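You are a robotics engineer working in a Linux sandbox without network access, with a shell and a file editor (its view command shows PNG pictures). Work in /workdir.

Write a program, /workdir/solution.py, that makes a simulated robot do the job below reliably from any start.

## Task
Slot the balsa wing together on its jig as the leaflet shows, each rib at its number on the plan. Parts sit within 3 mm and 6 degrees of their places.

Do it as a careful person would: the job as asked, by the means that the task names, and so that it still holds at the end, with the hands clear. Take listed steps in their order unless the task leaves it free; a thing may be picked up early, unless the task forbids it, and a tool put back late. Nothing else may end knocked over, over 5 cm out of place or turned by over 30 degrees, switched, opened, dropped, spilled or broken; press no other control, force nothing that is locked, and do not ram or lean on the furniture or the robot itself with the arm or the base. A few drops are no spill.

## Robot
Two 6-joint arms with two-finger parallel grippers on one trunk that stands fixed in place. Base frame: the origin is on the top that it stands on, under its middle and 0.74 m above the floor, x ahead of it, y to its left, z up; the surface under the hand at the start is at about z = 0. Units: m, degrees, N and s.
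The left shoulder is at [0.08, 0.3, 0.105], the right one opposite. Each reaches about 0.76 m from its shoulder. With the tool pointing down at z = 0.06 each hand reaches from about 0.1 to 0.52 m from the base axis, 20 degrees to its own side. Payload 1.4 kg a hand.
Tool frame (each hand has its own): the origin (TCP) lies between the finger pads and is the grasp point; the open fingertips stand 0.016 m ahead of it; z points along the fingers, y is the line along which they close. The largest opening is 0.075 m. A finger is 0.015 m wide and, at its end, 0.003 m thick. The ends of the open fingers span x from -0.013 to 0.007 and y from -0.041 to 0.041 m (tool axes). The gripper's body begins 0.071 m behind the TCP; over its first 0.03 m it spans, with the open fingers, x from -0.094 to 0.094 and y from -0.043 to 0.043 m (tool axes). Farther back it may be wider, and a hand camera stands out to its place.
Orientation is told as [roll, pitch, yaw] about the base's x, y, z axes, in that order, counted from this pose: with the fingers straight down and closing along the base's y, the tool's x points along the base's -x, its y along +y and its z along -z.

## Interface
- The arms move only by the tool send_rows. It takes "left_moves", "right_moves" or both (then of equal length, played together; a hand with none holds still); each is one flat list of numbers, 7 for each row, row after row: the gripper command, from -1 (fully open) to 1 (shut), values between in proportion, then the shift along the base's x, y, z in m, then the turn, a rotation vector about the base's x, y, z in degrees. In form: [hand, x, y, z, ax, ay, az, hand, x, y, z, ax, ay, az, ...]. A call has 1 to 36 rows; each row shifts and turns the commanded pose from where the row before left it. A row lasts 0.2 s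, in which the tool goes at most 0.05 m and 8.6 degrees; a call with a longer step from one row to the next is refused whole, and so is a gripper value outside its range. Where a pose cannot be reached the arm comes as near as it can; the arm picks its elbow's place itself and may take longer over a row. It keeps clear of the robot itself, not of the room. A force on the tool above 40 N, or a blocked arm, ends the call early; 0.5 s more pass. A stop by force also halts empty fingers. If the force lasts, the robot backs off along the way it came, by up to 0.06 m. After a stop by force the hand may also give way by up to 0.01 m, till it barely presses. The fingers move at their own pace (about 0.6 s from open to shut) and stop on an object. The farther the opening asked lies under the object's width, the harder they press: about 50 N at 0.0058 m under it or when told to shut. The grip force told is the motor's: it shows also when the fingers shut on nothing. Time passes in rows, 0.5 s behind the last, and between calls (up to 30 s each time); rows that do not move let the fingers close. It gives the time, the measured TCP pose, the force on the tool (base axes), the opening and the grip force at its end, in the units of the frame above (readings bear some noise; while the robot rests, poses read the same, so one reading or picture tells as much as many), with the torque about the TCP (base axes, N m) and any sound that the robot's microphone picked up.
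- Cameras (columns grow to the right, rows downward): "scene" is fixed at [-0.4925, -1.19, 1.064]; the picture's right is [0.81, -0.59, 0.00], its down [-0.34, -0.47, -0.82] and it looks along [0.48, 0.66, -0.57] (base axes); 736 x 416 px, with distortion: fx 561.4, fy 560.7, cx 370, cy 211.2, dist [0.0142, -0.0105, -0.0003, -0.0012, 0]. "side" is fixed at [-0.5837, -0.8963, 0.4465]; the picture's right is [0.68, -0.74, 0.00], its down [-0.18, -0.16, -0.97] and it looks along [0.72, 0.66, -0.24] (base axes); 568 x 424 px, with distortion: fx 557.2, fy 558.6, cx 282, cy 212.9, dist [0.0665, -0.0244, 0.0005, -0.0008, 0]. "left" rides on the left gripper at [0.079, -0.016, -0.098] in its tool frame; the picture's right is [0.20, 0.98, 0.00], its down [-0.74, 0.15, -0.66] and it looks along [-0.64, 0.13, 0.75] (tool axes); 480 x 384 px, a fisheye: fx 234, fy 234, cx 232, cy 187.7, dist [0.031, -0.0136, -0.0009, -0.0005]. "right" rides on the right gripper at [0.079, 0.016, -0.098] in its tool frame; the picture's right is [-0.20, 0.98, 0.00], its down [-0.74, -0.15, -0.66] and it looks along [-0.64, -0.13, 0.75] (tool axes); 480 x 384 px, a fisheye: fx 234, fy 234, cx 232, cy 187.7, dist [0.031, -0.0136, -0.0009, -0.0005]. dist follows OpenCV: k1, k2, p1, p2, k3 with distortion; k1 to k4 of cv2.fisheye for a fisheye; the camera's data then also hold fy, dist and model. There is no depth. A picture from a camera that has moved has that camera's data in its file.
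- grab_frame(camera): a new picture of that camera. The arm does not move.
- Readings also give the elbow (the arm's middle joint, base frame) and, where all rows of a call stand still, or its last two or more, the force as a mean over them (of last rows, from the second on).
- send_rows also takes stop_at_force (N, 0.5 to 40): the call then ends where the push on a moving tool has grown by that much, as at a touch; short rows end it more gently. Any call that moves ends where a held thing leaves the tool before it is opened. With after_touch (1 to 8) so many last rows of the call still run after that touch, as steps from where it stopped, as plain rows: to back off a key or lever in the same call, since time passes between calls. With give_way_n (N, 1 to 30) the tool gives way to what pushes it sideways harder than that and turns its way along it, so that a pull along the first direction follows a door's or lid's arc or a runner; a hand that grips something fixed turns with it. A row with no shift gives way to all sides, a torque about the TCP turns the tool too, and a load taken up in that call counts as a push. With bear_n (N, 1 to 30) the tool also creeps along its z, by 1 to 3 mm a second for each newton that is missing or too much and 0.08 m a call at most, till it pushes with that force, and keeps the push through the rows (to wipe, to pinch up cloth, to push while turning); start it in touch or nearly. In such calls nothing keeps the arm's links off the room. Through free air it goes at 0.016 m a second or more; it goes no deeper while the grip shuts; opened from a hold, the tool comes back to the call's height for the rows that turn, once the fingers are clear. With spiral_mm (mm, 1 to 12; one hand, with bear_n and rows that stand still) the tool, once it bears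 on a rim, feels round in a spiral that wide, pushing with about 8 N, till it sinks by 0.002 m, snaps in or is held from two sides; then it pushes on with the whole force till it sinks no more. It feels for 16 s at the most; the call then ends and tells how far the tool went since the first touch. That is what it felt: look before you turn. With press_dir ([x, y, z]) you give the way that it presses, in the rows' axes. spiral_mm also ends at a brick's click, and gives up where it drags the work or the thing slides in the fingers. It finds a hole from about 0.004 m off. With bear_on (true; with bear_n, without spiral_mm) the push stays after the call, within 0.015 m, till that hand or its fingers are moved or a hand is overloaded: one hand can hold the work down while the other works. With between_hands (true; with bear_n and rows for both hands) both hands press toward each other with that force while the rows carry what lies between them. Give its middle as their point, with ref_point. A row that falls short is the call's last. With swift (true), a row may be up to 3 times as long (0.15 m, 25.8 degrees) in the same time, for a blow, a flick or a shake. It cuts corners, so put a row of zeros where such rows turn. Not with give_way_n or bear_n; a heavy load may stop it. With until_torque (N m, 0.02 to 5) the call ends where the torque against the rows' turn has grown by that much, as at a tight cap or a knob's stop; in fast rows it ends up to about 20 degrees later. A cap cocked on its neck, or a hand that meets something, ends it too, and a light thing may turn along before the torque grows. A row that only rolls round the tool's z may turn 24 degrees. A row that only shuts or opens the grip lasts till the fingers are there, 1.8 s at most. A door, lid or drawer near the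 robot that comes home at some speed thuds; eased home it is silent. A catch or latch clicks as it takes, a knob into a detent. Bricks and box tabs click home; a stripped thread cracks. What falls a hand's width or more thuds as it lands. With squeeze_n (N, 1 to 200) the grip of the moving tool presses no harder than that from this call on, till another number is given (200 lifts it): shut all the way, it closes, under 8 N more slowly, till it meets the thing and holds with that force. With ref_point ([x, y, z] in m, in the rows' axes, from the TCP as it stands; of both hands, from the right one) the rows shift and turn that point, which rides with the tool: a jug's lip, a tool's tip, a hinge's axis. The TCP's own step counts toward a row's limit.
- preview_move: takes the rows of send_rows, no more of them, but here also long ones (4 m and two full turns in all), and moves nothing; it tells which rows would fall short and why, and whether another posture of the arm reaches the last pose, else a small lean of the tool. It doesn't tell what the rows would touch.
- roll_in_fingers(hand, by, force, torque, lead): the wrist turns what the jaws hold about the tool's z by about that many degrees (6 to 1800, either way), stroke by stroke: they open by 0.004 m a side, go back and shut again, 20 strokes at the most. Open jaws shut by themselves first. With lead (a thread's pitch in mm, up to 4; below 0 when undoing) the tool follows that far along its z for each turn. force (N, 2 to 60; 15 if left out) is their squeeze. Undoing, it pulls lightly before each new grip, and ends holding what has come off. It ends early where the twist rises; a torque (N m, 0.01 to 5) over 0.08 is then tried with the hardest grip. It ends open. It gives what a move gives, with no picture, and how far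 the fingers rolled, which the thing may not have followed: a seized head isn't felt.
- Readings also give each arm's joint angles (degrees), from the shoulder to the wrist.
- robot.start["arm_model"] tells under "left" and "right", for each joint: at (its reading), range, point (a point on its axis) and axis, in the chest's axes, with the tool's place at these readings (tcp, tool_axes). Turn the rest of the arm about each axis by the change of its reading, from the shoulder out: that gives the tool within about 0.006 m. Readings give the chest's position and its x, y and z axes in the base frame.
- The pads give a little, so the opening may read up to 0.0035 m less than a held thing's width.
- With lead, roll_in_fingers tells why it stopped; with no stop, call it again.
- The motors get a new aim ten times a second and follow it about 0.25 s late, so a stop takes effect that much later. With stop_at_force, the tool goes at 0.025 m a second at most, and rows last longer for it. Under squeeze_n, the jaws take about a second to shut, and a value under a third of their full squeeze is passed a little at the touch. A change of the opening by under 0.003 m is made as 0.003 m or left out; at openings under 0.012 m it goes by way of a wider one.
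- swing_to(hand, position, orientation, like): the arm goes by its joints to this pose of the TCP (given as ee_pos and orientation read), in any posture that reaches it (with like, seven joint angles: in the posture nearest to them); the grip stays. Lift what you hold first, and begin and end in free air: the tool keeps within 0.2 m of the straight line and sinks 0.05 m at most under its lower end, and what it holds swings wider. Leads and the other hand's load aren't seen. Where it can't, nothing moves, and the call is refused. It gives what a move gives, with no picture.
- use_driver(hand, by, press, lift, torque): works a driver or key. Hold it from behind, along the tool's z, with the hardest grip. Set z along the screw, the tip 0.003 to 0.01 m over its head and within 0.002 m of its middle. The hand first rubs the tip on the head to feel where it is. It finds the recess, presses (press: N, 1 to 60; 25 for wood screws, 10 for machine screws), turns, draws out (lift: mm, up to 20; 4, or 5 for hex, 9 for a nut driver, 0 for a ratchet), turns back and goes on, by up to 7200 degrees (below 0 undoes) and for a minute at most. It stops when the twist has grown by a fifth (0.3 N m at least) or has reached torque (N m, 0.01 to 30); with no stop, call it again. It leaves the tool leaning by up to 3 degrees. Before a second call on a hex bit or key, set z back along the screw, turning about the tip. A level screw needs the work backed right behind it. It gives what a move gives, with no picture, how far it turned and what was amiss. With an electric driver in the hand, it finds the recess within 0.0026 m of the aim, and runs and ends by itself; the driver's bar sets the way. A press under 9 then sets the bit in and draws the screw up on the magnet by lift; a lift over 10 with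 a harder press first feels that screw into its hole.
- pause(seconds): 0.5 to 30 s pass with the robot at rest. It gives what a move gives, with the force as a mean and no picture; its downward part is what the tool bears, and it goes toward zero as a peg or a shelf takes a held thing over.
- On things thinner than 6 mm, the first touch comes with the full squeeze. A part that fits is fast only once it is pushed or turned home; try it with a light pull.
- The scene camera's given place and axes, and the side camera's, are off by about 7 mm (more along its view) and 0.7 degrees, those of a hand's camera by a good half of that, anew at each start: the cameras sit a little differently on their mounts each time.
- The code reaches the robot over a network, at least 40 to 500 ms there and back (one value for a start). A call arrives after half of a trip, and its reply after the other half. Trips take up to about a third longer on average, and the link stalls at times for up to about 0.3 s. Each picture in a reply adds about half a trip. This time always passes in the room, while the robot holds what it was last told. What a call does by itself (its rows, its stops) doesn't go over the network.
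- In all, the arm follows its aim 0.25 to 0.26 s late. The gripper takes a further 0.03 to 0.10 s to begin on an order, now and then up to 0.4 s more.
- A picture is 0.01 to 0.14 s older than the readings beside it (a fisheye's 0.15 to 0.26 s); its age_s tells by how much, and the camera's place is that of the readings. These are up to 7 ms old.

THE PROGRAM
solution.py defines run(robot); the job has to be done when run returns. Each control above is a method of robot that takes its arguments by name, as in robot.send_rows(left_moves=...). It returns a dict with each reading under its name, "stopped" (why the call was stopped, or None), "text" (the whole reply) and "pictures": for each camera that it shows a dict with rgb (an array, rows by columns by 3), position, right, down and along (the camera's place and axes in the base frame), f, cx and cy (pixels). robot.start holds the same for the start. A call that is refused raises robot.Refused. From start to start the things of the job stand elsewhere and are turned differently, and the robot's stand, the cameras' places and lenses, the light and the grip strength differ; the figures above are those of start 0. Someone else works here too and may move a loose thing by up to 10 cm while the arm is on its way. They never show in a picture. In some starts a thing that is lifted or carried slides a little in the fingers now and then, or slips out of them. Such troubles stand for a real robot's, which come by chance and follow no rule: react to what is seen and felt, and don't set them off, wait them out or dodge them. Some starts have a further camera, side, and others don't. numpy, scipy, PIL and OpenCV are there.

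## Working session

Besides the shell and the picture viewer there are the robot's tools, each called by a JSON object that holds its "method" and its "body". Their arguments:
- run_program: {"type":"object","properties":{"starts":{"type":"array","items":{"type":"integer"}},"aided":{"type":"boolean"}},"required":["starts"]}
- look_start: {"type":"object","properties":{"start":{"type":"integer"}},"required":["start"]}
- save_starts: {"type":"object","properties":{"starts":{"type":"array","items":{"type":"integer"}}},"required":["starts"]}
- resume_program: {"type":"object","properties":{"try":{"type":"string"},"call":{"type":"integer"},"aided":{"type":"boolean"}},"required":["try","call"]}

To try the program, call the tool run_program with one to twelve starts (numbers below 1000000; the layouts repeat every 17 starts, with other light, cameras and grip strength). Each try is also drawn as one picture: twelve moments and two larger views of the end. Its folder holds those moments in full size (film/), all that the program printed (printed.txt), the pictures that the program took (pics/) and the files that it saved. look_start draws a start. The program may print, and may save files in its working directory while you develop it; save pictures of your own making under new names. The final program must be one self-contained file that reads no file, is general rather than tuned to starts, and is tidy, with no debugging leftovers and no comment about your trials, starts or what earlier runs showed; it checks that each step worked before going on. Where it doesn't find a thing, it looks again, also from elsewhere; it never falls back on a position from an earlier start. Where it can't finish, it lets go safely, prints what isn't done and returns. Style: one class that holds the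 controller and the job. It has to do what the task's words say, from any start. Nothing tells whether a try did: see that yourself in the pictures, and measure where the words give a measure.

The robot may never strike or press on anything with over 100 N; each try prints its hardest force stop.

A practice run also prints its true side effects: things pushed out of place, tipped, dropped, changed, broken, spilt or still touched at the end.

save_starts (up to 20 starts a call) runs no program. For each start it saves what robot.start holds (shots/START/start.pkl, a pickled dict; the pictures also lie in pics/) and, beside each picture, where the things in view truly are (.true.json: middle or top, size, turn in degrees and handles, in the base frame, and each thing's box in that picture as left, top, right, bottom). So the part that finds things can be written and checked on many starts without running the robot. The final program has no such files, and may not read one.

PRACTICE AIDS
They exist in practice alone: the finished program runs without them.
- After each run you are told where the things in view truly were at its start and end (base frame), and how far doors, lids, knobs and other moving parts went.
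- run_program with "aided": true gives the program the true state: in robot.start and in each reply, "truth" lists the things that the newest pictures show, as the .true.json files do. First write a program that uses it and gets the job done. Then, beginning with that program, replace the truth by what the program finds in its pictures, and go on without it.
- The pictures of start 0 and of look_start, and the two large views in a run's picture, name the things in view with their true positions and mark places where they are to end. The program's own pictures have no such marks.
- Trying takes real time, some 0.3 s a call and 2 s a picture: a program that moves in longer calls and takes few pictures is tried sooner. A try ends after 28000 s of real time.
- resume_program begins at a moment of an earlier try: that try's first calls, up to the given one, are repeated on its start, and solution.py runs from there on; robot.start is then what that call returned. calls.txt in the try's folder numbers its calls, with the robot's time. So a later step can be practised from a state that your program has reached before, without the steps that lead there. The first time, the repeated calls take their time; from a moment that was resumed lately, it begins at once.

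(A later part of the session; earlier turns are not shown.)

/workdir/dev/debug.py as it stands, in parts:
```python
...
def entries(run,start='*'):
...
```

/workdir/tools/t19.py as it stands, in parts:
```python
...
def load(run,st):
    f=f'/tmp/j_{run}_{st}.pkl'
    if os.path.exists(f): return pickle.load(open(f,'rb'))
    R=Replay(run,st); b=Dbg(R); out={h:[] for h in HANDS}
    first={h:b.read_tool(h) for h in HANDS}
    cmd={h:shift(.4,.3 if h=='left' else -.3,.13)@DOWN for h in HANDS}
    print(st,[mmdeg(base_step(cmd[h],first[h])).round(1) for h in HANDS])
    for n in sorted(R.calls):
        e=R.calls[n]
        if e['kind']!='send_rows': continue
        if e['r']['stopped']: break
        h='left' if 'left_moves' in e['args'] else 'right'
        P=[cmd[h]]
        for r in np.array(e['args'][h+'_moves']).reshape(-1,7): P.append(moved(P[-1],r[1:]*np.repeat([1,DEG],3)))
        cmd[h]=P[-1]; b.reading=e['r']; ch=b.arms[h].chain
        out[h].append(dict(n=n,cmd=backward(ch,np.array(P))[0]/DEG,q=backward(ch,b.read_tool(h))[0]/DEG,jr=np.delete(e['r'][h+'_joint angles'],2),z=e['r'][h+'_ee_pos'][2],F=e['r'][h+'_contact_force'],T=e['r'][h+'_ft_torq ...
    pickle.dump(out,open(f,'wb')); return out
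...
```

```bash
cd /workdir && sed -n 381,721p src/d_builder.py
```

```text
            rack = inverse(view.camera) @ self.where("rib rack")
            pixels = project(view.lens, np.array([apply(rack @ slot, line) for slot in RIB_SLOTS]))
            clear = lookup(view.clear, pixels).all(1)
            wood, looks = wood + resample(view.traits[..., 0], pixels).max(1) * clear, looks + clear
        tails = reach[0] + (wood / looks.clip(1)).sum(1) / 2 - 1
        misses = abs(tails - rib_tail(np.arange(1, 10))[:, None]).clip(0, 3)
        slots = linear_sum_assignment(misses)[1]
        self.say('tails', slots, tails[slots] - rib_tail(np.arange(1, 10)))
        for name, slot in zip(RIBS, slots):
            self.believe(name, "rib rack", RIB_SLOTS[slot], part_doubt(self.parts[name], *PLAY))
        return [name for name, miss, slot in zip(RIBS, misses, slots) if miss[slot] > 2.5]

    def find_rack(self, rack, views):
        for attempt in range(1, 5):
            if self.find_fixture(rack, views):
                views = [self.look(self.inspect(name)) for name in list(RACKS[rack])[1::3]]
                unmatched = self.number_ribs(views) if rack == "rib rack" else []
                absent = [name for name in RACKS[rack]
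                          if name in unmatched or not any(self.shows(view, name) for view in views)]
                found = len(absent) <= 0.6 * len(RACKS[rack])
                self.say('absent', absent)
                for name in absent if found else [rack, *RACKS[rack]]:
                    del self.things[name]
                if found:
                    return views
            views = [view for hand in HANDS for view in self.sweep(hand, attempt)]
        raise LookupError(f"the {rack} isn't to be seen")

    def try_part(self, views, name, frame):
        """Fit a part to views from a rough pose, and score the fit; a stick is tried either way round."""
        part, views = self.parts[name], self.best_views(views, name, frame)
        frame = fit_wood(views[:4], part.shape, frame, part_doubt(part, (20, 5, 6), (0.3, 3, 3)))
        trials = [self.try_place(views[:2], {name: np.eye(4)}, frame, part_doubt(part, (3, 1.5, 1.5), (1, 1, 1)))]
        if name in STICKS and trials[0].match > 0.25:
            first, middle, slides = trials.pop().frame, shift(*part.shape.middle), np.arange(-48, 49) * MM
            for frame in (first, first @ middle @ turn(yaw=180) @ inverse(middle)):
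                scores = sum(slide_scores(view, edge_marks(view, self.sketch(view, {name: frame}), name, view.clear),
                                          inverse(view.camera) @ frame, slides) for view in views[:2])
                self.say('   cand slide', slides[scores.argmax()] / MM, scores.max().round(1), np.median(scores).round(1))
                frame = frame @ shift(y=slides[scores.argmax()])
                trials.append(self.try_place(views[:2], {name: np.eye(4)}, frame, doubt(1.5, 0.7)))
        for trial in trials:
            bare = np.concatenate([[1]] + [fit.bare for fit in trial.fits])
            trial.score = trial.size * (trial.match - 0.3) - bare.sum() / 5
            trial.good = trial.match > 0.45 and trial.size > 30 and bare.mean() * part.length < 16 * MM
            self.say('   cand', name, round(trial.score, 1), (trial.frame[:3, 3] * 1e3).round(), round(np.arctan2(trial.frame[1, 0], trial.frame[0, 0]) / DEG), round(trial.match, 2), round(trial.size), bare.sum(), len(bare))
        return [trial for trial in trials if trial.good]

    def spot(self, name, views):
        """Seek a part in the wood that no other part explains: where it is believed to be, or else all over."""
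        part, grid = self.parts[name], self.coarse_grid
        guesses = [self.where(name)] if name in self.things else []
        self.things.pop(name, None)
        bed = cv2.morphologyEx(self.heights(), cv2.MORPH_CLOSE, np.ones((41, 41), np.uint8))
        chart = self.chart(views, self.height_at(bed, grid.places) + part.shape.middle[2])
        guesses = guesses or [shift(z=np.percentile(self.height_at(bed, apply(frame, part.shape.corners)), 70)) @ frame
                              for frame in likely_places([(part.shape, np.eye(4))], *chart, grid, [0], 5)]
        trials = [trial for frame in guesses for trial in self.try_part(views, name, frame)]
        if trials:
            best = max(trials, key=lambda trial: trial.score)
            self.believe(name, None, best.frame, part_doubt(part, (1.5, 1, 1), (1, 0.7, 0.7)))
        return bool(trials)

    def find(self, name, views=()):
        """Seek a part in the views at hand and then all over the table, and make sure of it by a look of its own."""
        for attempt in range(5):
            if views and self.spot(name, views) and self.spot(name, [self.look(self.inspect(name)), *views]):
                return
            views = [view for hand in HANDS for view in self.sweep(hand, attempt)]
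        raise LookupError(f"the {name} isn't to be seen")

    def survey(self):
        views = []
        for hand in HANDS:
            self.calibrate(hand)
            views += self.sweep(hand)
        for rack in reversed(RACKS):
            views += self.find_rack(rack, views)
        for name in reversed(ORDER):
            if name not in self.things:
                self.find(name, views)

    # ---- choosing a grip

    def grip_costs(self, name, frames, heights, opening):
        """The cost of each hand and grip (the last two axes) for a part at each of these poses."""
        part = self.parts[name]
        tools = (np.array(frames)[:, None] @ part.grips).reshape(-1, 4, 4)
        high = tools.copy()
        high[:, 2, 3] += np.repeat([HEADROOM - apply(frame, part.shape.corners)[:, 2].min() for frame in frames],
                                   len(part.grips))
        hull = np.vstack([shape.samples["point"][::2] + [0, side * (part.width + opening) / 2, 0]
                          for side, shape in self.fingers.items()])
        hull = np.vstack([hull[hull[:, 2] > -15 * MM], GRIPPER_BODY])
        points = hull @ np.swapaxes(tools[:, :3, :3], 1, 2) + tools[:, None, :3, 3]
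        clash = (self.height_at(heights, points) - points[..., 2]).max(1).clip(0) / MM
        costs = np.array([self.effort(hand, tools) + self.effort(hand, high) + clash for hand in HANDS])
        return np.swapaxes(costs.reshape(2, len(frames), -1), 0, 1) + part.costs / 2

    def rests(self, name, heights):
        """Level, free places on the jig's board or just behind it where a part can be set down."""
        shape, jig = self.shapes[name], self.where("jig")
        near, found = cv2.dilate(heights, np.ones((21, 21), np.uint8)), []
        for x, y, yaw in product((-33, 20, 70, 175), range(-120, 121, 40), range(0, 360, 30)):
            frame = jig @ shift(x * MM, y * MM) @ turn(yaw=yaw) @ shift(*-shape.middle[:2])
            level = self.height_at(heights, apply(frame, 0.4 * shape.corners + 0.6 * shape.middle)).min()
            points = apply(frame, shape.samples["point"])
            if self.height_at(near, points).max() < level + MM and apply(inverse(jig), points)[:, 0].max() < 0.23:
                found.append(shift(z=level) @ frame)
        return found

    def plan(self, name):
        """A hand and a grip for a part, and where to set it down if no grip takes it to its seat in one go."""
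        part, heights = self.parts[name], self.obstacles(name)
        here = self.grip_costs(name, [self.where(name)], heights, OPENING)[0]
        there = self.grip_costs(name, [self.where("jig") @ part.seat @ part.way[-1]], heights, 0)[0]
        there[:, part.askew] = np.inf
        costs, rest = here + there, None
        if costs.min() > DETOUR:
            rests = self.rests(name, heights)
            between = self.grip_costs(name, rests, heights, OPENING)
            totals = (here + between).min((1, 2)) + (between + there).min((1, 2)) + DETOUR
            if totals.min() < costs.min():
                costs, rest = here + between[totals.argmin()], rests[totals.argmin()]
        if costs.min() > 30:
            raise LookupError(f"no grip reaches the {name}")
        hand, grip = np.unravel_index(costs.argmin(), costs.shape)
        self.say('plan', name, HANDS[hand], 'grip', grip, round(costs.min(), 1), 'direct', round((here + there).min(), 1), None if rest is None else (rest[:3, 3] * 1e3, round(np.arctan2(rest[1, 0], rest[0, 0]) / DEG)))
        return HANDS[hand], part.grips[grip], rest

    # ---- handling a part

    def watch(self, hand, name):
        """Look, and make sure of a part; it may have slid in the fingers or been moved."""
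        held = self.things[name].parent == hand
        change = part_doubt(self.parts[name], *(SLIDE if held else SHOVE))
        self.loosen(name, change / 25)
        view = self.look(hand)
        for share in (1, 9, 0):
            if self.shows(view, name):
                return view
            self.loosen(name, share * change)
            self.track(self.track(view))
        if not held:
            del self.things[name]
        raise RuntimeError(f"the {name} isn't where it was")

    def steer(self, hand, name, aim, tolerance):
        """Settle, look and correct till the fingertips, and the line that they pinch, lie close to aim()."""
        arm, line = self.arms[hand], np.array([[-0.07, 0, FINGERTIP], [0.07, 0, FINGERTIP]])
        for gain in (0.8, 0.6, 0.5, 0.4, 0.4):
            tool = aim()
            self.settle(hand, tool)
            arm.trim += gain * (base_step(self.read_tool(hand), arm.command) - arm.trim).clip(-TRIM_STEP, TRIM_STEP)
            self.watch(hand, name)
            self.say('   steer', mmdeg(base_step(tool, self.where(hand))), 'aim', mmdeg(base_step(tool, aim())), 'trim', mmdeg(arm.trim))
            if norm(apply(tool, line) - apply(aim(), line)).max() > 25 * MM:
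                raise RuntimeError(f"the {name} has moved")
            miss = norm((apply(self.where(hand), line) - apply(aim(), line)) * [1, 1, 0.6]).max()
            if miss < tolerance:
                break
        if miss > 2.5 * tolerance:
            raise RuntimeError(f"the {hand} hand doesn't get to where the {name} needs it")

    def holds(self, hand, name):
        return self.arms[hand].gap == 0 and abs(self.reading[f"{hand}_finger_gap"] - self.parts[name].width) < \
            1.8 * MM + 0.1 * self.parts[name].width

    def pick(self, hand, name, grip):
        arm, part = self.arms[hand], self.parts[name]
        arm.gap = part.width + OPENING
        self.travel(hand, self.where(name) @ grip)
        self.steer(hand, name, lambda: self.raised(hand, self.where(name) @ grip), 5 * MM)
        self.steer(hand, name, lambda: self.where(name) @ grip, 1.6 * MM)
        frame = self.where(name, hand)
        arm.gap = 0
        self.send(hand, [], rest=6, squeeze_n=SQUEEZE)
        self.say('   gap', self.reading[hand + '_finger_gap'] / MM)
        if not self.holds(hand, name):
            del self.things[name]
            raise RuntimeError(f"the fingers haven't got the {name}")
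        across = frame[:3, part.across]
        twist = np.cross(across, [0, np.sign(across[1]), 0])
        frame = moved(shift(z=FINGERTIP), np.r_[0, 0, 0, twist]) @ shift(z=-FINGERTIP) @ frame
        frame[1, 3] = 0
        self.believe(name, hand, frame, part_doubt(part, (0.7, 0.3, 0.5), (0.5 + abs(twist[0]) / DEG / 2, 0.3, 0.3)))
        tool = self.where(hand)
        self.send(hand, self.commands_for(hand, [shift(z=z * MM) @ tool for z in range(2, 22, 3)], 0.5), rest=0)
        self.move(hand, self.raised(hand, tool), speed=0.5, rest=0)
        if not self.holds(hand, name):
            raise RuntimeError(f"the {name} has left the fingers")

    def follow(self, hand, name, descent, level):
        """Go to a level on a held part's way and learn from the sideways lag. Gives the height and the lag."""
        arm, reach = self.arms[hand], self.parts[name].length / 2
        tools = np.array(descent.way[::-1]) @ inverse(self.things[name].frame)
        steps = base_step(np.broadcast_to(tools[0], tools.shape), tools)

        def on_way(height):
            step = np.array([np.interp(height, steps[:, 2], column) for column in steps.T])
            return np.r_[step[:2], height, step[3:]] + descent.probe

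        path = [moved(tools[0], on_way(height) + descent.lean)
                for height in np.interp(range(6), [-1, 2], [descent.level, level])]
        self.send(hand, self.commands_for(hand, path, np.array([0.6, 0.6, 0.6, 0.5, 0.25, 0])), rest=0)
        step = base_step(tools[0], self.where(hand))
        lag = on_way(max(level, step[2] - MM)) - step
        descent.level, descent.lean = level, (descent.lean + 0.5 * lag).clip(-LEAN, LEAN)
        self.say('     down', round(level / MM, 1), mmdeg(step), 'lean', mmdeg(descent.lean)[[0, 1, 5]], self.reading[hand + '_contact_force'][2])
        return step[2], norm(lag[:2]) + abs(lag[5]) * reach

    def sink(self, hand, name, descent):
        """Line a held part up and let it down a little at a time. Gives the height at which it rests."""
        for _ in range(3):
            height, lag = self.follow(hand, name, descent, descent.level - 0.7 * MM)
            if lag < 0.9 * MM:
                break
        stalls = 0
        while height > 0.6 * MM and stalls < 2:
            earlier = height
            height = self.follow(hand, name, descent, max(height - (3.3 + 1.5 * stalls) * MM, -2.5 * MM))[0]
            stalls = stalls + 1 if earlier - height < 0.6 * MM else 0
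        return height

    def lower(self, hand, name, way, attempts):
        """Bring a held part down along its way. Where it rests on a rim: lift it, look, and try a little aside."""
        part, random = self.parts[name], np.random.default_rng(int(self.reading["time_s"]))

        def start():
            return way[0] @ inverse(self.things[name].frame)

        self.travel(hand, start())
        self.loosen(name, part_doubt(part, (3, 0, 0.3), (0, 0.3, 0)))
        before = self.things[name].frame
        self.watch(hand, name)
        self.say('   held', mmdeg(own_step(before, self.things[name].frame)))
        self.steer(hand, name, start, 2 * MM)
        top = way[0][2, 3] - way[-1][2, 3]
        descent = Record(way=way, level=top, lean=np.zeros(6))
        for attempt in range(attempts):
            descent.probe = random.normal(size=6) * [1, 1, 0, 0, 0, 2 / part.length] * min(attempt, 5) * 0.13 * MM
            height = self.sink(hand, name, descent)
            done = height < 1.6 * MM or attempt == attempts - 1
            self.follow(hand, name, descent, height - MM if done else min(height + 4.5 * MM, top + 4.5 * MM))
            self.watch(hand, name)
            self.say('   lowered', round(height / MM, 1), 'probe', mmdeg(descent.probe)[[0, 1, 5]], 'part', mmdeg(own_step(way[-1], self.where(name))), 'in hand', mmdeg(own_step(before, self.things[name].frame)))
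            if done and self.where(hand)[2, 3] - (way[-1] @ inverse(self.things[name].frame))[2, 3] < 2.2 * MM:
                break

    def release(self, hand, name):
        """Open a little, for the next part may be close, and draw the fingers out along their length."""
        arm, part, tool = self.arms[hand], self.parts[name], self.where(hand)
        frame = self.where(name, "jig")
        if norm(own_step(part.seat @ part.way[-1], frame)[:3]) < 3 * MM:
            frame = frame @ inverse(part.way[-1])
        self.believe(name, "jig", frame, part_doubt(part, (2, 1, 1.5), (1, 1.5, 0.5)))
        arm.gap = part.width + (3 if name == "tip block" else 8) * MM
        self.send(hand, self.commands_for(hand, [tool]), rest=3)
        self.move(hand, tool @ shift(z=-20 * MM), speed=0.15, rest=0)
        self.move(hand, self.raised(hand, self.where(hand)), rest=0)

    def recover(self, hand):
        """After trouble: let go of what isn't truly held, rise, and find out anew how the arm trails its command."""
        arm = self.arms[hand]
        for name in self.carried_by(hand):
            if not self.holds(hand, name):
                del self.things[name]
        if not self.carried_by(hand):
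            arm.gap = min(FULL_GAP, max(arm.gap, self.reading[f"{hand}_finger_gap"] + OPENING * (arm.gap == 0)))
        for _ in range(3):
            try:
                self.send(hand, [], rest=3)
                self.move(hand, self.raised(hand, self.where(hand)), speed=0.3)
                self.settle(hand, shift(z=15 * MM) @ self.in_lane(hand, self.raised(hand, self.where(hand))))
                arm.command = moved(self.read_tool(hand), arm.trim)
                return
            except self.troubles as trouble:
                print(trouble)

    def seated(self, name):
        """Whether a part lies in its seat; close to it, the notches rule out what a view leaves open sideways."""
        part = self.parts[name]
        frame, slopes = self.relate(name, "jig")
        step, covariance, guided = own_step(part.seat, frame), slopes @ self.covariance @ slopes.T, [part.across, 5]
        notched = step - covariance[:, guided] @ np.linalg.solve(covariance[np.ix_(guided, guided)], step[guided])
        free, notched = (norm(s[:3] + np.cross(s[3:], part.shape.corners)).max() for s in (step, notched))
        self.say('state', name, mmdeg(step), round(free / MM, 1), round(notched / MM, 1), 'truth', self.truly(name))
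        return free < 4.5 * MM and min(free, notched) < 2.6 * MM

    def carry(self, hand, name, rest):
        """Take a held part to its seat, or to a rest. After trouble twice it is set down at the nearest rest."""
        part = self.parts[name]
        for _ in range(2):
            try:
                if rest is None:
                    self.lower(hand, name, [self.where("jig") @ part.seat @ frame for frame in part.way], 9)
                else:
                    self.lower(hand, name, [shift(z=8 * MM) @ rest, rest], 1)
                return
            except self.troubles as trouble:
                self.say('TROUBLE', trouble)
                self.recover(hand)
                if name not in self.things:
                    raise
        tools = np.array(self.rests(name, self.obstacles(name))) @ inverse(self.things[name].frame)
        tool = tools[(self.effort(hand, tools) + norm(tools[:, :3, 3] - self.where(hand)[:3, 3])).argmin()]
        self.travel(hand, tool)
        self.move(hand, shift(z=2 * MM) @ tool, speed=0.15)

    def fit(self, name):
        for _ in range(10):
            try:
                if name not in self.things:
                    self.find(name)
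                if self.seated(name):
                    self.believe(name, "jig", self.parts[name].seat, part_doubt(self.parts[name], *PLAY))
                    return
                hand, grip, rest = self.plan(name)
                self.pick(hand, name, grip)
                self.carry(hand, name, rest)
                self.release(hand, name)
                self.watch(self.inspect(name), name)
            except self.troubles as trouble:
                self.say('TROUBLE', trouble)
                print(trouble)
                for hand in HANDS:
                    if not self.arms[hand].parked:
                        self.recover(hand)
        raise LookupError(f"the {name} doesn't go into its seat")

    def run(self):
        self.survey()
        for name in ORDER:
            self.fit(name)


def mmdeg(s): return np.asarray(s) / np.repeat([MM, DEG], 3)


def run(robot):
    WingBuilder(robot).run()
```

```bash
cd /workdir && cat dev/debug.py tools/ed.py tools/dl.sh tools/mo.sh tools/ov.py tools/ev.py
```

```text
"""Development wrapper: logs, snapshots, truth comparison."""
import os; os.environ['OMP_NUM_THREADS']='1'; os.environ['OPENBLAS_NUM_THREADS']='1'
import sys,pickle,copy,time,traceback,glob
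import numpy as np, cv2
cv2.setNumThreads(1)
try:
    from threadpoolctl import threadpool_limits; threadpool_limits(1)
except Exception: pass
import wing
from wing import *
np.set_printoptions(precision=2,suppress=True,linewidth=220,legacy='1.25')
STATIC=('robot','parts','shapes','fingers','fine_grid','coarse_grid','out','hull','troubles')
import __main__
if not hasattr(__main__,'Refused'): __main__.Refused=ValueError
def mmdeg(s): return np.asarray(s)/np.repeat([MM,DEG],3)
class Tap:
    def __init__(s,r): s.r=r; s.start=r.start; s.Refused=r.Refused; s.n=0; s.truth={}; s.f=open('log.pkl','wb'); s.note('start',{},r.start)
    def note(s,k,a,r):
        for t in r.get('truth') or []: s.truth[t['name']]=t
        r=dict(r)
        if k!='start' and r.get('pictures'): r['pictures']={c:{**p,'rgb':None} for c,p in r['pictures'].items()}
        s.dump(dict(kind=k,n=s.n,args=a,r=r))
    def dump(s,e): pickle.dump(e,s.f); s.f.flush()
    def __getattr__(s,k):
        def f(**a):
            s.n+=1; r=getattr(s.r,k)(**a); s.note(k,a,r); return r
        return f
def snapshot(b):
    d={k:v for k,v in b.__dict__.items() if k not in STATIC and k not in('arms','views')}
    d['reading']={k:v for k,v in d['reading'].items() if k!='pictures'}
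    d['arms']={h:{k:v for k,v in a.__dict__.items() if k!='lens'} for h,a in b.arms.items()}
    d['blur']={h:getattr(a.lens,'blur',None) for h,a in b.arms.items()}
    return copy.deepcopy(d)
def restore(b,d):
    d=copy.deepcopy(d)
    for h,a in d.pop('arms').items(): b.arms[h].__dict__.update(a)
    for h,x in d.pop('blur').items():
        if x: b.arms[h].lens.blur=x
    b.__dict__.update(d)
def entries(run,start='*'):
    d=glob.glob(f'/workdir/runs/{run:03d}_start{start}')[0]; out=[]
    with open(d+'/log.pkl','rb') as f:
        while True:
            try: e=pickle.load(f)
            except Exception: break
            e['dir']=d; out.append(e)
    files=sorted((f for f in glob.glob(d+'/pics/*.png') if not os.path.basename(f).startswith('000_')),key=lambda f:int(os.path.basename(f).split('_')[0]))
    g=[e for e in out if e['kind']=='grab_frame']
    for e,f in zip(g,files[len(files)-len(g):] if len(files)>=len(g) else files): e['file']=f
    return out
def withpic(e):
    r=dict(e['r'])
    if e['kind']=='grab_frame':
        c=e['args']['camera']; r['pictures']={c:{**r['pictures'][c],'rgb':cv2.imread(e['file'])[...,::-1].copy()}}
    return r
class Replay:
    Refused=ValueError
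    def __init__(s,run,start='*'): s.E=entries(run,start); s.start=s.E[0]['r']; s.calls={e['n']:e for e in s.E if e['kind'] not in('start','snap')}; s.snaps={e['n']:e['d'] for e in s.E if e['kind']=='snap'}; s.n=0; s.truth={}
    def dump(s,e): pass
    def __getattr__(s,k):
        def f(**a):
            s.n+=1
            if s.n not in s.calls or s.calls[s.n]['kind']!=k: raise EOFError(f'replay diverged at {s.n} {k}')
            r=withpic(s.calls[s.n])
            for t in r.get('truth') or []: s.truth[t['name']]=t
            return r
        return f
NUM='one two three four five six seven eight nine'.split()
TRUE={'main spar':'main spar','rear spar':'rear spar','trailing edge':'trailing edge strip','dowel':'leading edge dowel','top spar':'top spar','tip block':'wing tip block',**{f'rib {i+1}':f'number {n} rib' for i,n in enumerate(NUM)}}
def short(n): return ''.join(w[:2] for w in n.split())
class Dbg(WingBuilder):
    out=None
    def say(s,*a): print(f'[{s.robot.n}]',*a,file=s.out or sys.stdout,flush=True)
    def look(s,hand,*a,**k):
        s.robot.dump(dict(kind='snap',n=s.robot.n,d=snapshot(s)))
        v=super().look(hand,*a,**k)
        s.say('  look',hand[0],' '.join(f"{short(n)}:{f.match*100:.0f}/{f.size:.0f}"+(f"s{f.surprise:.0f}" if f.surprise>3 else '')+('' if f.good else '!') for n,f in v.fits.items() if f))
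        return v
    def vs_truth(s,name):
        t=s.robot.truth.get(TRUE[name])
        if not t or name not in s.things: return None
        c=s.shapes[name].corners; return (apply(s.where(name),(c.min(0)+c.max(0))/2)-t['centre'])/MM
    def truly(s,name):
        t=s.robot.truth.get(TRUE[name])
        if not t: return None
        c=apply(s.parts[name].seat,s.shapes[name].corners); y=-0.0105+0.1*(s.where('jig')[1,3]>0.04)
        return (np.array(t['centre'])-(c.min(0)+c.max(0))/2-[0.271,y,0])/MM,t['yaw'],t['tilt'],t['foot_top_z']
def overlay(b,v,rgb,k=2,trial=()):
    d=b.sketch(v,trial); L=cv2.resize(d.labels.astype(np.float32),None,fx=k/2,fy=k/2,interpolation=cv2.INTER_NEAREST)
    im=cv2.resize(np.ascontiguousarray(rgb[:v.lens.rows]),None,fx=k,fy=k,interpolation=cv2.INTER_CUBIC)
    for n in d.placed:
        m=edge_marks(v,d,n,v.lens.inside if n in b.fingers else v.clear)
        if not m: continue
        T=d.placed[n][1]; off,q,_=edge_candidates(v,m,T,2); h=(q/(1+(off/.7)**2)**2).max(1)
        for p,x in zip(in_picture(v.lens,m,T)[0],h): cv2.circle(im,tuple(int(a) for a in((p+.5)*k-.5)*16),7*k,(0,255,0) if x>.5 else (255,255,0) if x>.15 else (255,0,0),-1,cv2.LINE_AA,4)
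    return np.ascontiguousarray(im[::-1,::-1])
def go(robot,job=None,resume=None,cls=Dbg):
    t=time.process_time(); w=time.time()
    if resume:
        old=Replay(*resume[:2]); now=robot.start
        class P:
            start=old.start; Refused=robot.Refused
            def __getattr__(s,k): return getattr(robot,k)
        b=cls(Tap(P())); restore(b,old.snaps[resume[2]]); b.robot.n=resume[2]
    else: b=cls(Tap(robot))
    b.out=open('dbg.txt','w')
    try: (job or cls.run)(b)
    except Exception as e: print("EXC",repr(e)); traceback.print_exc(file=b.out)
    b.robot.dump(dict(kind='snap',n=b.robot.n,d=snapshot(b)))
    print('calls',b.robot.n,'sim',b.reading['time_s'],'cpu',round(time.process_time()-t),'wall',round(time.time()-w)); b.out.close()
def at(run,start,n,R=None):
    """The builder just before the look that is call n, and that look."""
    R=R or Replay(run,start); b=Dbg(R); restore(b,R.snaps[n-1]); R.n=n-1; e=R.calls[n]; h=e['args']['camera']
    return b,h,withpic(e)['pictures'][h]['rgb']
import re
def sub(path,old,new,count=1):
    s=open(path).read(); assert s.count(old)>=1,('missing',old[:70]); assert count!=1 or s.count(old)==1,('multiple',old[:70])
    open(path,'w').write(s.replace(old,new))
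def defn(path,name,new):
    """Replace a function or method (empty text deletes it)."""
    s=open(path).read(); m=re.search(r'^( *)def '+name+r'\(',s,re.M); assert m,name
    ind=len(m.group(1)); e=re.search(r'\n\n+(?= {0,%d}\S)'%ind,s[m.start():]); end=m.start()+e.start() if e else len(s.rstrip())
    if not new.strip(): s=s[:m.start()]+s[m.start()+e.end():]
    else: s=s[:m.start()]+new.strip('\n')+s[end:]
    open(path,'w').write(s)
A,B,C,D=['/workdir/src/'+n for n in('a_geometry.py','b_shapes.py','c_vision.py','d_builder.py')]
#!/bin/bash
# dl.sh run start from to pattern
f=$(printf "/workdir/runs/%03d_start%s/dbg.txt" $1 $2)
awk -v a=$3 -v b=$4 '{n=substr($1,2)+0; if(n>=a&&n<=b) print}' $f | grep -E "$5" | sed -E 's/([0-9]\.[0-9])[0-9]+([] ,])/\1\2/g; s/ +/ /g; s/\[ /[/g; s/ \]/]/g' | cut -c1-${6:-150}
#!/bin/bash
# mo.sh scale mode run:start:n ...   side by side
k=$1; m=$2; shift 2; i=0; rm -f /tmp/mo_*.png
for a in "$@"; do IFS=: read r s n <<<"$a"; python /workdir/tools/ov.py $r $s $k $m $n >/dev/null; cp /workdir/v/m.png /tmp/mo_$i.png; i=$((i+1)); done
python - <<'P'
import sys,glob,cv2; sys.path.insert(0,'/workdir/tools')
from mont import mont
ims=[cv2.imread(f)[...,::-1] for f in sorted(glob.glob('/tmp/mo_*.png'))]; h=min(i.shape[0] for i in ims)
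mont([i[:h] for i in ims],'/workdir/v/m.png',min(len(ims),max(1,1940//ims[0].shape[1])))
P
import sys; sys.path[:0]=['/workdir/dev','/workdir/tools']
from debug import *
from mont import mont
# usage: ov.py run start scale raw|ov[c] n n n      (c: crop round the fingers)
if os.path.exists('/workdir/v/m.png'): os.remove('/workdir/v/m.png')
run,start,k=int(sys.argv[1]),sys.argv[2],int(sys.argv[3]); R=Replay(run,start); ims=[]; mode=sys.argv[4]
for n in map(int,sys.argv[5:]):
    n=min((m+1 for m in R.snaps if m+1 in R.calls),key=lambda m:abs(m-n))
    b,h,rgb=at(run,start,n,R)
    if mode[:2]=='ov': v=b.look(h); im=overlay(b,v,rgb,k)
    else: im=cv2.resize(np.ascontiguousarray(rgb[263::-1,::-1]),None,fx=k,fy=k,interpolation=cv2.INTER_CUBIC)
    if mode[-1]=='c': im=np.ascontiguousarray(im[60*k:,170*k:330*k])
    cv2.putText(im,str(n),(5,20),0,.7,(255,255,0),2); ims.append(im)
mont(ims,'/workdir/v/m.png',min(len(ims),max(1,1940//ims[0].shape[1])))
# moves of things that no hand holds, and stops
import sys,re; sys.path[:0]=['/workdir/dev','/workdir/tools']
from debug import *
run=int(sys.argv[1]); INV={v:k for k,v in TRUE.items()}
for d in sorted(glob.glob(f'/workdir/runs/{run:03d}_start*')):
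    st=d.split('start')[1]; last={}; held=set(); out=[]
    for e in entries(run,st):
        if e['kind']=='snap':
            for k,t in e['d']['things'].items():
                if t.parent in HANDS and k in TRUE: last.pop(TRUE[k],None); held={TRUE[k]}
            continue
        r=e['r']
        if r.get('stopped'): out.append(f"[{e['n']}] STOP {r['stopped'][:90]}")
        if e['kind']=='send_rows' and all(r[h+'_finger_force']<5 for h in HANDS) and held:
            last.pop(held.pop(),None)
        if e['kind']!='grab_frame': continue
        for t in r.get('truth') or []:
            n=t['name']
            if n in last and n not in held and (norm(np.subtract(t['centre'],last[n][1]['centre']))>.0035 or abs(t['tilt']-last[n][1]['tilt'])>8 and 'dowel' not in n):
                out.append(f"[{last[n][0]}-{e['n']}] {INV.get(n,n)} {last[n][1]['centre']} -> {t['centre']} yaw {t['yaw']} tilt {t['tilt']}")
            last[n]=e['n'],t
    print(st,*out[:8],sep='\n   ')
```

```bash
cd /workdir && cat dev/exp1.py && cat > /tmp/a.py <<'E'
import sys; sys.path[:0]=['/workdir/dev','/workdir/tools']
from debug import *
E=entries(13,0)
seen=[]
for e in E:
    if e['kind']=='send_rows':
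        seen.append(e['r']['right_joint angles'])
seen=np.array(seen); print(seen[::12])
# jitter vs elbow in run 12: follow calls
for st in (0,3,5,7,11,13,16,2):
    E=entries(12,st); txt=open(E[0]['dir']+'/dbg.txt').read().splitlines()
    calls={e['n']:e for e in E if e['kind']=='send_rows'}
    name=None; out={}
    for l in txt:
        if ' plan ' in l: name=l.split('plan ')[1].split(' grip')[0]+('*' if 'None' not in l else '')
        if ' down ' in l:
            n=int(l[1:l.index(']')]); h=name.split()[-1].strip('*')
            out.setdefault(name,[]).append(calls[n]['r'][h+'_joint angles'])
    print(st,'; '.join(f"{k} n{len(v)} e{np.mean(v,0)[3]:.0f}" for k,v in out.items()))
E
python /tmp/a.py
```

```text
from debug import *
def job(b):
    out=[]; h='right'; a=b.arms[h]
    b.move('left',b.aside('left',.24,.42,.13,30))
    for T in (shift(.29,.11,.075)@turn(0,10,0)@DOWN, shift(.29,-.12,.075)@DOWN):
        b.move(h,T); q=backward(a.chain,a.command)[0]; rec=[]
        def go(d,rows):
            nonlocal q
            path=q+np.outer(np.linspace(0,1,rows+1)[1:],d*DEG*np.array([1,1,-1,1,1,1])); q=path[-1]
            b.send(h,forward(a.chain,path)[0],rest=0); rec.append((q/DEG,a.joints/DEG,b.reading[h+'_contact_force'],b.reading[h+'_ft_torque'],forward(a.chain,a.joints)[1]))
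        for d in [.12]*12+[0,0]+[-.12]*20+[0,0]+[.12]*16: go(d,1)
        for d in [.6]*3+[-1.6,-.6,-.6,1.4,.3,-1.4,-.3,1.5]: go(d,3)
        out.append(rec)
    pickle.dump(out,open('exp.pkl','wb'))
[[  0.3  24.8   0.   72.8  81.9  89.5   0.7]
 [ 54.9  64.2   0.   22.   83.4  82.9  54.2]
 [ 54.1  64.2   0.   21.1  83.1  82.8  54.3]
 [ 52.8  62.    0.   24.   83.4  81.5  52.9]
 [ 53.9  62.2   0.   26.3  83.9  81.9  53.3]
 [ 54.8  62.9   0.   25.2  84.   82.9  54. ]
 [ 34.1  14.1   0.  100.5  66.1  90.4  33.9]
 [ 34.2  14.3   0.  100.3  66.6  90.9  34.3]
 [ 32.9  12.8   0.  102.1  65.2  89.9  33.2]
 [ 33.1  12.7   0.  101.8  64.9  89.7  33.1]
 [ 36.   15.6   0.   99.   67.7  92.3  35.8]]
0 main spar right n10 e95; rear spar left n15 e66; trailing edge left n8 e66; rib 1 right n99 e58; rib 2 right n12 e59; rib 2 left n9 e107; rib 3 right n7 e73; rib 4 right n7 e77; rib 5 right n9 e88; rib 6 right n9 e97; rib 7 right n19 e104; rib 8 right n9 e111; rib 9 right n10 e116; tip block right n9 e131; dowel left n177 e87; dowel left* n12 e75; dowel right n69 e104
3 main spar left n6 e79; rear spar left n8 e67; trailing edge left n8 e71; rib 1 right n8 e62; rib 2 right n11 e66; rib 3 right n8 e71; rib 4 right n27 e75; rib 5 right n8 e85; rib 6 right n10 e94; rib 7 right n9 e102; rib 8 right n8 e108; rib 9 right n9 e113; tip block right n7 e129; dowel left n78 e91
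5 main spar left n9 e78; rear spar left n9 e67; trailing edge left n11 e68; rib 1 left n9 e112; rib 2 right n107 e59
7 main spar left* n6 e105; main spar left n8 e103; rear spar left n10 e93; trailing edge left n9 e85; rib 1 right* n8 e95
11 main spar left n9 e77; rear spar left n7 e79; trailing edge left n9 e67; rib 1 right n12 e56; rib 1 left n161 e108; rib 2 right n74 e56
13 main spar left n9 e87; rear spar left n17 e99; trailing edge left n8 e91
16 main spar left n8 e102; rear spar left n32 e92; trailing edge left n14 e83
2 
```

```bash
cd /workdir && grep -n "plan rib 2" runs/012_start5/dbg.txt runs/012_start11/dbg.txt | cut -c1-120; tools/dl.sh 12 5 0 9999 "state rib 2|lowered|TROUBLE" 170 | tail -24; tools/dl.sh 12 11 0 9999 "state rib 2|lowered|TROUBLE" 170 | tail -16
```

```text
runs/012_start5/dbg.txt:362:[310] plan rib 2 right grip 3 0.5 direct 0.5 None
runs/012_start11/dbg.txt:504:[496] plan rib 2 right grip 3 0.5 direct 0.5 None
[118] lowered -0.9 probe [0. -0. 0.] part [0.0 -0.2 -0.6 0.5 -0.0 -0.0] in hand [-0.0 0.6 0.2 2.1 0.2 0.1]
[151] lowered 0.4 probe [-0. 0. 0.] part [-0.1 0.1 -0.0 -0.4 0.3 -0.0] in hand [-0.1 -0.2 0.1 0.0 0.4 0.0]
[195] lowered 0.5 probe [0. 0. 0.] part [-0.3 0.3 0.2 0.0 -0. 0.0] in hand [0.0 0.4 -1.3 -0.6 -0.1 0.0]
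[216] TROUBLE the rib 1 isn't where it was
[234] TROUBLE the rib 1 isn't where it was
[256] TROUBLE the rib 1 isn't where it was
[305] lowered -0.4 probe [0. -0. -0.] part [0.4 -0.6 0.1 -0.1 0.1 -0.0] in hand [0.0 -0.1 -0.0 -0.2 0.6 -0.]
[310] state rib 2 [17.8 -404.7 -5.8 -0.2 0.3 -89.9] 562.9 96.2 truth (array([-13.2, -435.5 , -6.]), -180.0, 0, [0.0, 0.0])
[351] lowered 0.9 probe [0. 0. -0.] part [0.1 0.2 2.8 0.7 -0.1 -0.0] in hand [-0.4 -0.1 1.2 -0.5 0.2 -0.3]
[357] lowered 2.4 probe [-0.0 -0.0 -0.1] part [-0.6 0.4 8.6 0.3 -1.0 -0.0] in hand [-0.6 -0.0 1.3 -0.4 0.4 -0.3]
[370] lowered 3.9 probe [0.2 -0.2 0.1] part [-0.3 2.1 13.7 0.8 -1.8 0.3] in hand [-0.8 -0.0 1.3 -0.4 0.0 -0.2]
[380] lowered 6.7 probe [0. 0.0 0.2] part [-0.3 1.4 12.2 0.3 -1.7 0.4] in hand [-0.7 0.0 1.4 -0.3 -0.2 -0.2]
[386] lowered 10.7 probe [-0.4 -0.1 0.4] part [-0.1 1.9 15.7 0.6 -1.8 0.5] in hand [-0.8 0.0 1.4 -0.3 -0.3 -0.2]
[399] lowered 11.8 probe [-0.3 0.0 -0.2] part [1.5 1.9 20.2 0.7 -2.2 -0.2] in hand [-0.6 0.0 1.5 -0.2 -0.5 -0.2]
[415] lowered 9.3 probe [-2.0 0.6 -0.1] part [-1.2 -0.0 14.9 0.1 -2.0 -0.2] in hand [-0.6 0.0 1.5 -0.3 -0.8 -0.2]
[434] lowered 6.3 probe [-0.3 -0.1 0.1] part [0.3 2.1 15.7 0.9 -1.6 0.1] in hand [-0.6 0.0 1.5 -0.3 -0.8 -0.2]
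[445] lowered 9.7 probe [0. -0.3 0.5] part [-0.9 -0.8 9.3 0.0 -1.8 0.5] in hand [-0.5 0.0 1.5 -0.3 -1.0 -0.2]
[450] TROUBLE the rib 2 isn't where it was
[430] lowered 2.0 probe [0.0 -0.1 0.1] part [0.0 -0.5 5.5 -0.0 -0.8 -0.0] in hand [2.4 0.0 -2.3 0.3 -6.2 0.1]
[438] lowered 1.8 probe [0.1 0.4 0.3] part [0.1 -0.5 5.9 -0.2 -1.4 0.0] in hand [2.6 0.0 -2.7 0.2 -6.8 0.1]
[445] TROUBLE the rib 1 isn't where it was
[483] lowered 2.5 probe [-0. 0. 0.] part [-0.4 -0.2 5.1 -0.4 -0.7 -0.0] in hand [0.1 0.0 -0.5 0.3 -0.0 0.0]
[491] lowered 1.1 probe [-0.1 0. 0.1] part [-0.4 -0.1 1.7 -0.1 0.2 0.2] in hand [0.3 -0.0 -0.9 0.2 -0.4 0.0]
[496] state rib 2 [17.8 -404.6 -6.0 -0.5 0.6 -89.8] 562.7 166.7 truth (array([-13.2, -435.5 , -6.]), -180.0, 0, [0.0, 0.0])
[523] lowered 10.5 probe [-0. -0. -0.] part [-2.0 -1.1 15.8 0.3 -2.3 0.1] in hand [-0.6 0.0 0.9 -0.2 -0.5 -0.1]
[534] lowered 9.2 probe [0.0 0.0 -0.1] part [0.4 -0.1 12.8 0.2 -2.2 -0.3] in hand [-0.3 0.0 0.6 -0.4 -1.3 -0.2]
[542] lowered 8.5 probe [0.2 -0.3 0.] part [1.4 0.0 13.8 0.4 -2.5 -0.0] in hand [0.1 -0. 0.2 -0.4 -2.3 -0.2]
[553] lowered 8.1 probe [-0.1 -0.1 -0.5] part [1.4 0.5 13.6 0.5 -2.6 -0.4] in hand [0.4 -0.0 0.0 -0.4 -3.3 -0.2]
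[561] lowered 8.6 probe [0.1 0.3 0.6] part [1.0 0.5 13.3 0.3 -2.7 0.8] in hand [0.8 -0.0 -0.2 -0.5 -4.2 -0.2]
[571] lowered 7.2 probe [0.1 1.0 0.5] part [-1.3 1.3 10. 0.0 -1.7 0.6] in hand [1.0 0.0 -0.3 -0.4 -5.1 -0.2]
[578] lowered 7.9 probe [0.4 -0.6 -0.0] part [1.6 0.5 12.8 0.4 -2.1 0.0] in hand [1.4 0.0 -0.3 -0.4 -5.7 -0.3]
[587] lowered 7.9 probe [-0.4 0.2 0.7] part [1.0 -0.3 8.3 -0.0 -2.2 0.5] in hand [1.8 -0.0 -0.6 -0.5 -6.4 -0.3]
[595] lowered 7.2 probe [-0.3 0.0 -0.4] part [0.8 0.4 8.2 0.4 -2.3 -0.5] in hand [1.9 -0.0 -0.7 -0.4 -7.0 -0.3]
[600] TROUBLE the rib 2 isn't where it was
```

```bash
cd /workdir && tools/dl.sh 12 5 338 400 "down|lowered" 110; tools/dl.sh 12 5 445 9999 "state|plan|TROUBLE" 170
```

```text
[338] down 5.2 [-0.8 -0.5 8.5 0.3 -1.5 0.0] lean [0.2 -0.8 -0.0] -1.3
[339] down 5.2 [-0.4 1.5 9.3 0.7 -1.6 0.0] lean [0.1 -1.6 -0.1] -0.1
[340] down 4.5 [-0.2 -0.6 6.4 0.4 -1.4 -0.0] lean [-0.0 -1.3 -0.0] -0.2
[341] down 3.1 [0.0 0.3 6.1 0.6 -1.4 -0.1] lean [-0.4 -1.5 -0.0] -1.3
[342] down 1.3 [0.0 -0.0 5.5 0.6 -0.9 -0.1] lean [-0.7 -1.5 0.0] 0.6
[343] down 2.2 [-0.8 -0.3 2.5 0.4 -0.8 0.0] lean [-0.5 -1.3 0.0] -1.2
[344] down -0.7 [-1.1 -0.1 1.5 0.2 -0.3 0.0] lean [0.0 -1.2 0.0] 0.1
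[345] down -1.7 [-0.7 0.6 2.5 0.3 -0.4 0.0] lean [0.2 -1.5 0.0] -1.3
[346] down -2.2 [-0.4 0.5 1.9 0.4 -0.2 0.0] lean [0.4 -1.8 -0.0] 0.8
[347] down -1.4 [-0.3 -0.2 1.0 0.2 -0.1 -0.0] lean [0.5 -1.7 -0.0] 0.2
[348] down -2.2 [-0.0 -0.5 0.8 0.4 -0.2 -0.0] lean [0.6 -1.4 -0.] 0.1
[349] down -2.5 [0.0 -0.6 0.8 0.5 -0.2 -0.1] lean [0.5 -1.1 0.0] 4.4
[350] down -0.1 [-0.4 0.8 3.0 0.6 -0.2 0.0] lean [0.6 -1.5 0.0] -0.2
[351] lowered 0.9 probe [0. 0. -0.] part [0.1 0.2 2.8 0.7 -0.1 -0.0] in hand [-0.4 -0.1 1.2 -0.5 0.2 -0.3]
[352] down -0.8 [-0.5 0.2 4.1 0.3 -0.1 -0.0] lean [0.6 -1.7 -0.] -1.1
[353] down 0.9 [-1.1 0.0 2.3 0.1 -0.2 0.0] lean [1.1 -1.7 -0.0] -1.4
[354] down -0.9 [-0.3 0.0 2.6 0.0 -0.1 -0.0] lean [1.1 -1.8 -0.1] -1.9
[355] down -2.2 [-0.5 -0.0 2.4 0.1 -0.1 -0.0] lean [1.3 -1.8 -0.1] -1.8
[356] down 6.9 [-1.3 0.5 9.5 0.3 -1.3 -0.0] lean [1.6 -2.1 -0.1] -1.7
[357] lowered 2.4 probe [-0.0 -0.0 -0.1] part [-0.6 0.4 8.6 0.3 -1.0 -0.0] in hand [-0.6 -0.0 1.3 -0.4 0.4 -0.
[358] down 6.2 [-0.7 -0.0 8.6 0.2 -1.2 -0.0] lean [1.7 -2.2 -0.0] -0.5
[359] down 5.4 [-0.3 -0.3 8.0 0.2 -1.3 -0.0] lean [1.7 -2.1 0.0] 1.2
[360] down 4.7 [-0.9 -0.8 4.8 0.1 -1.3 0.0] lean [2. -1.8 0.0] -0.2
[361] down 1.5 [1.0 -0.3 5.6 0.3 -0.8 0.0] lean [1.2 -1.8 0.0] 1.3
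[362] down 0.9 [-0.9 0.4 4.8 0.2 -0.7 0.3] lean [1.6 -2.1 -0.0] -2.3
[363] down 1.5 [0.1 0.0 6.9 0.3 -0.7 0.2] lean [1.3 -2.3 -0.0] -2.0
[364] down 2.1 [-1.0 0.4 5.2 0.3 -0.8 0.2] lean [1.6 -2.5 -0.1] -2.0
[365] down 2.0 [0.0 -0.5 5.2 0.2 -0.7 0.1] lean [1.4 -2.3 -0.1] 0.4
[366] down 0.4 [-0.2 -0.9 3.9 0.1 -0.2 0.0] lean [1.4 -2.0 -0.1] 1.4
[367] down 0.6 [-0.7 -0.7 3.4 0.2 -0.2 0.0] lean [1.7 -1.8 -0.0] 1.7
[368] down -1.4 [0.3 0.1 3.9 0.3 -0.3 0.0] lean [1.4 -2.0 -0.0] -1.8
[369] down 8.4 [-0.8 2.3 14.1 0.8 -1.5 0.4] lean [1.6 -2.5 -0.1] -1.8
[370] lowered 3.9 probe [0.2 -0.2 0.1] part [-0.3 2.1 13.7 0.8 -1.8 0.3] in hand [-0.8 -0.0 1.3 -0.4 0.0 -0.2]
[371] down 7.7 [-1.4 0.5 11.5 0.4 -1.5 0.1] lean [2.1 -2.5 -0.0] -0.7
[372] down 7.0 [-0.8 -1.6 8.9 0.0 -1.3 0.1] lean [2.2 -1.6 -0.0] -1.0
[373] down 6.3 [-0.2 0.0 10.4 0.1 -1.5 0.2] lean [2.0 -1.6 0.0] -1.3
[374] down 7.1 [-0.8 -1.4 7.5 0.0 -1.6 0.1] lean [2.1 -0.8 0.0] 1.3
[375] down 4.3 [-0.7 -0.3 8.0 0.0 -1.5 0.2] lean [2.2 -0.6 0.0] 1.5
[376] down 3.3 [-0.2 -0.4 6.9 0.0 -1.4 0.3] lean [2.0 -0.4 0.0] 1.1
[377] down 3.6 [-0.1 0.1 7.2 0.0 -1.4 0.3] lean [1.7 -0.4 -0.0] -2.3
[378] down 2.4 [-0.6 0.7 6.6 -0.0 -1.1 0.4] lean [1.7 -0.7 -0.0] -0.6
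[379] down 11.2 [-1.4 1.4 12.5 0.3 -1.4 0.4] lean [2.1 -1.4 -0.1] 0.7
[380] lowered 6.7 probe [0. 0.0 0.2] part [-0.3 1.4 12.2 0.3 -1.7 0.4] in hand [-0.7 0.0 1.4 -0.3 -0.2 -0.2]
[381] down 10.5 [-1.5 -0.7 11.5 0.0 -1.4 0.3] lean [2.4 -1.1 -0.1] 0.7
[382] down 8.3 [-0.7 -0.3 9.7 0.2 -1.6 0.2] lean [2.3 -1.0 -0.0] 0.8
[383] down 6.4 [-0.4 1.5 10.8 0.3 -1.6 0.3] lean [2.0 -1.9 -0.0] -0.5
[384] down 6.0 [-0.5 1.7 10.7 0.5 -1.7 0.4] lean [1.7 -2.5 -0.0] 0.1
[385] down 15.2 [0.7 1.0 16.7 0.7 -1.7 0.3] lean [0.8 -2.5 0.0] -1.1
[386] lowered 10.7 probe [-0.4 -0.1 0.4] part [-0.1 1.9 15.7 0.6 -1.8 0.5] in hand [-0.8 0.0 1.4 -0.3 -0.3 -0.
[387] down 14.5 [-1.7 -0.3 16.2 0.1 -1.4 0.1] lean [1.2 -2.3 -0.1] -1.8
[388] down 13.8 [-1.1 1.6 17.2 0.6 -1.9 -0.2] lean [1.2 -2.5 -0.1] -1.4
[389] down 13.1 [-0.0 1.2 16.8 0.5 -1.8 -0.5] lean [0.8 -2.5 -0.0] 1.3
[390] down 13.5 [-2.1 -2.1 14.0 0.0 -1.5 -0.4] lean [1.3 -1.4 0.0] -0.8
[391] down 10.8 [-1.3 0.8 14.0 0.4 -1.7 -0.3] lean [1.5 -1.8 0.0] -0.8
[392] down 9.3 [-0.3 0.6 13.3 0.2 -1.7 -0.4] lean [1.2 -2.1 0.1] -1.6
[393] down 10.1 [-1.0 0.5 13.2 0.4 -1.7 -0.2] lean [1.2 -2.3 0.1] -1.6
[394] down 8.4 [-0.9 0.3 12.3 0.5 -1.8 -0.2] lean [1.2 -2.5 0.1] 0.4
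[395] down 9.0 [-1.6 -0.5 11.3 0.3 -1.7 -0.2] lean [1.5 -2.2 0.1] 0.9
[396] down 8.0 [-0.3 -0.2 11.9 0.4 -1.7 -0.2] lean [1.2 -2.0 0.1] 0.2
[397] down 7.1 [-1.5 0.9 11.8 0.4 -1.7 -0.0] lean [1.4 -2.5 0.0] -1.9
[398] down 16.3 [0.9 1.4 20.4 0.7 -2.0 -0.3] lean [0.5 -2.5 0.0] -0.2
[399] lowered 11.8 probe [-0.3 0.0 -0.2] part [1.5 1.9 20.2 0.7 -2.2 -0.2] in hand [-0.6 0.0 1.5 -0.2 -0.5 -0.
[400] down 15.6 [-3.8 1.2 19.9 0.6 -2.0 0.0] lean [1.1 -2.5 -0.0] -1.5
[450] TROUBLE the rib 2 isn't where it was
```

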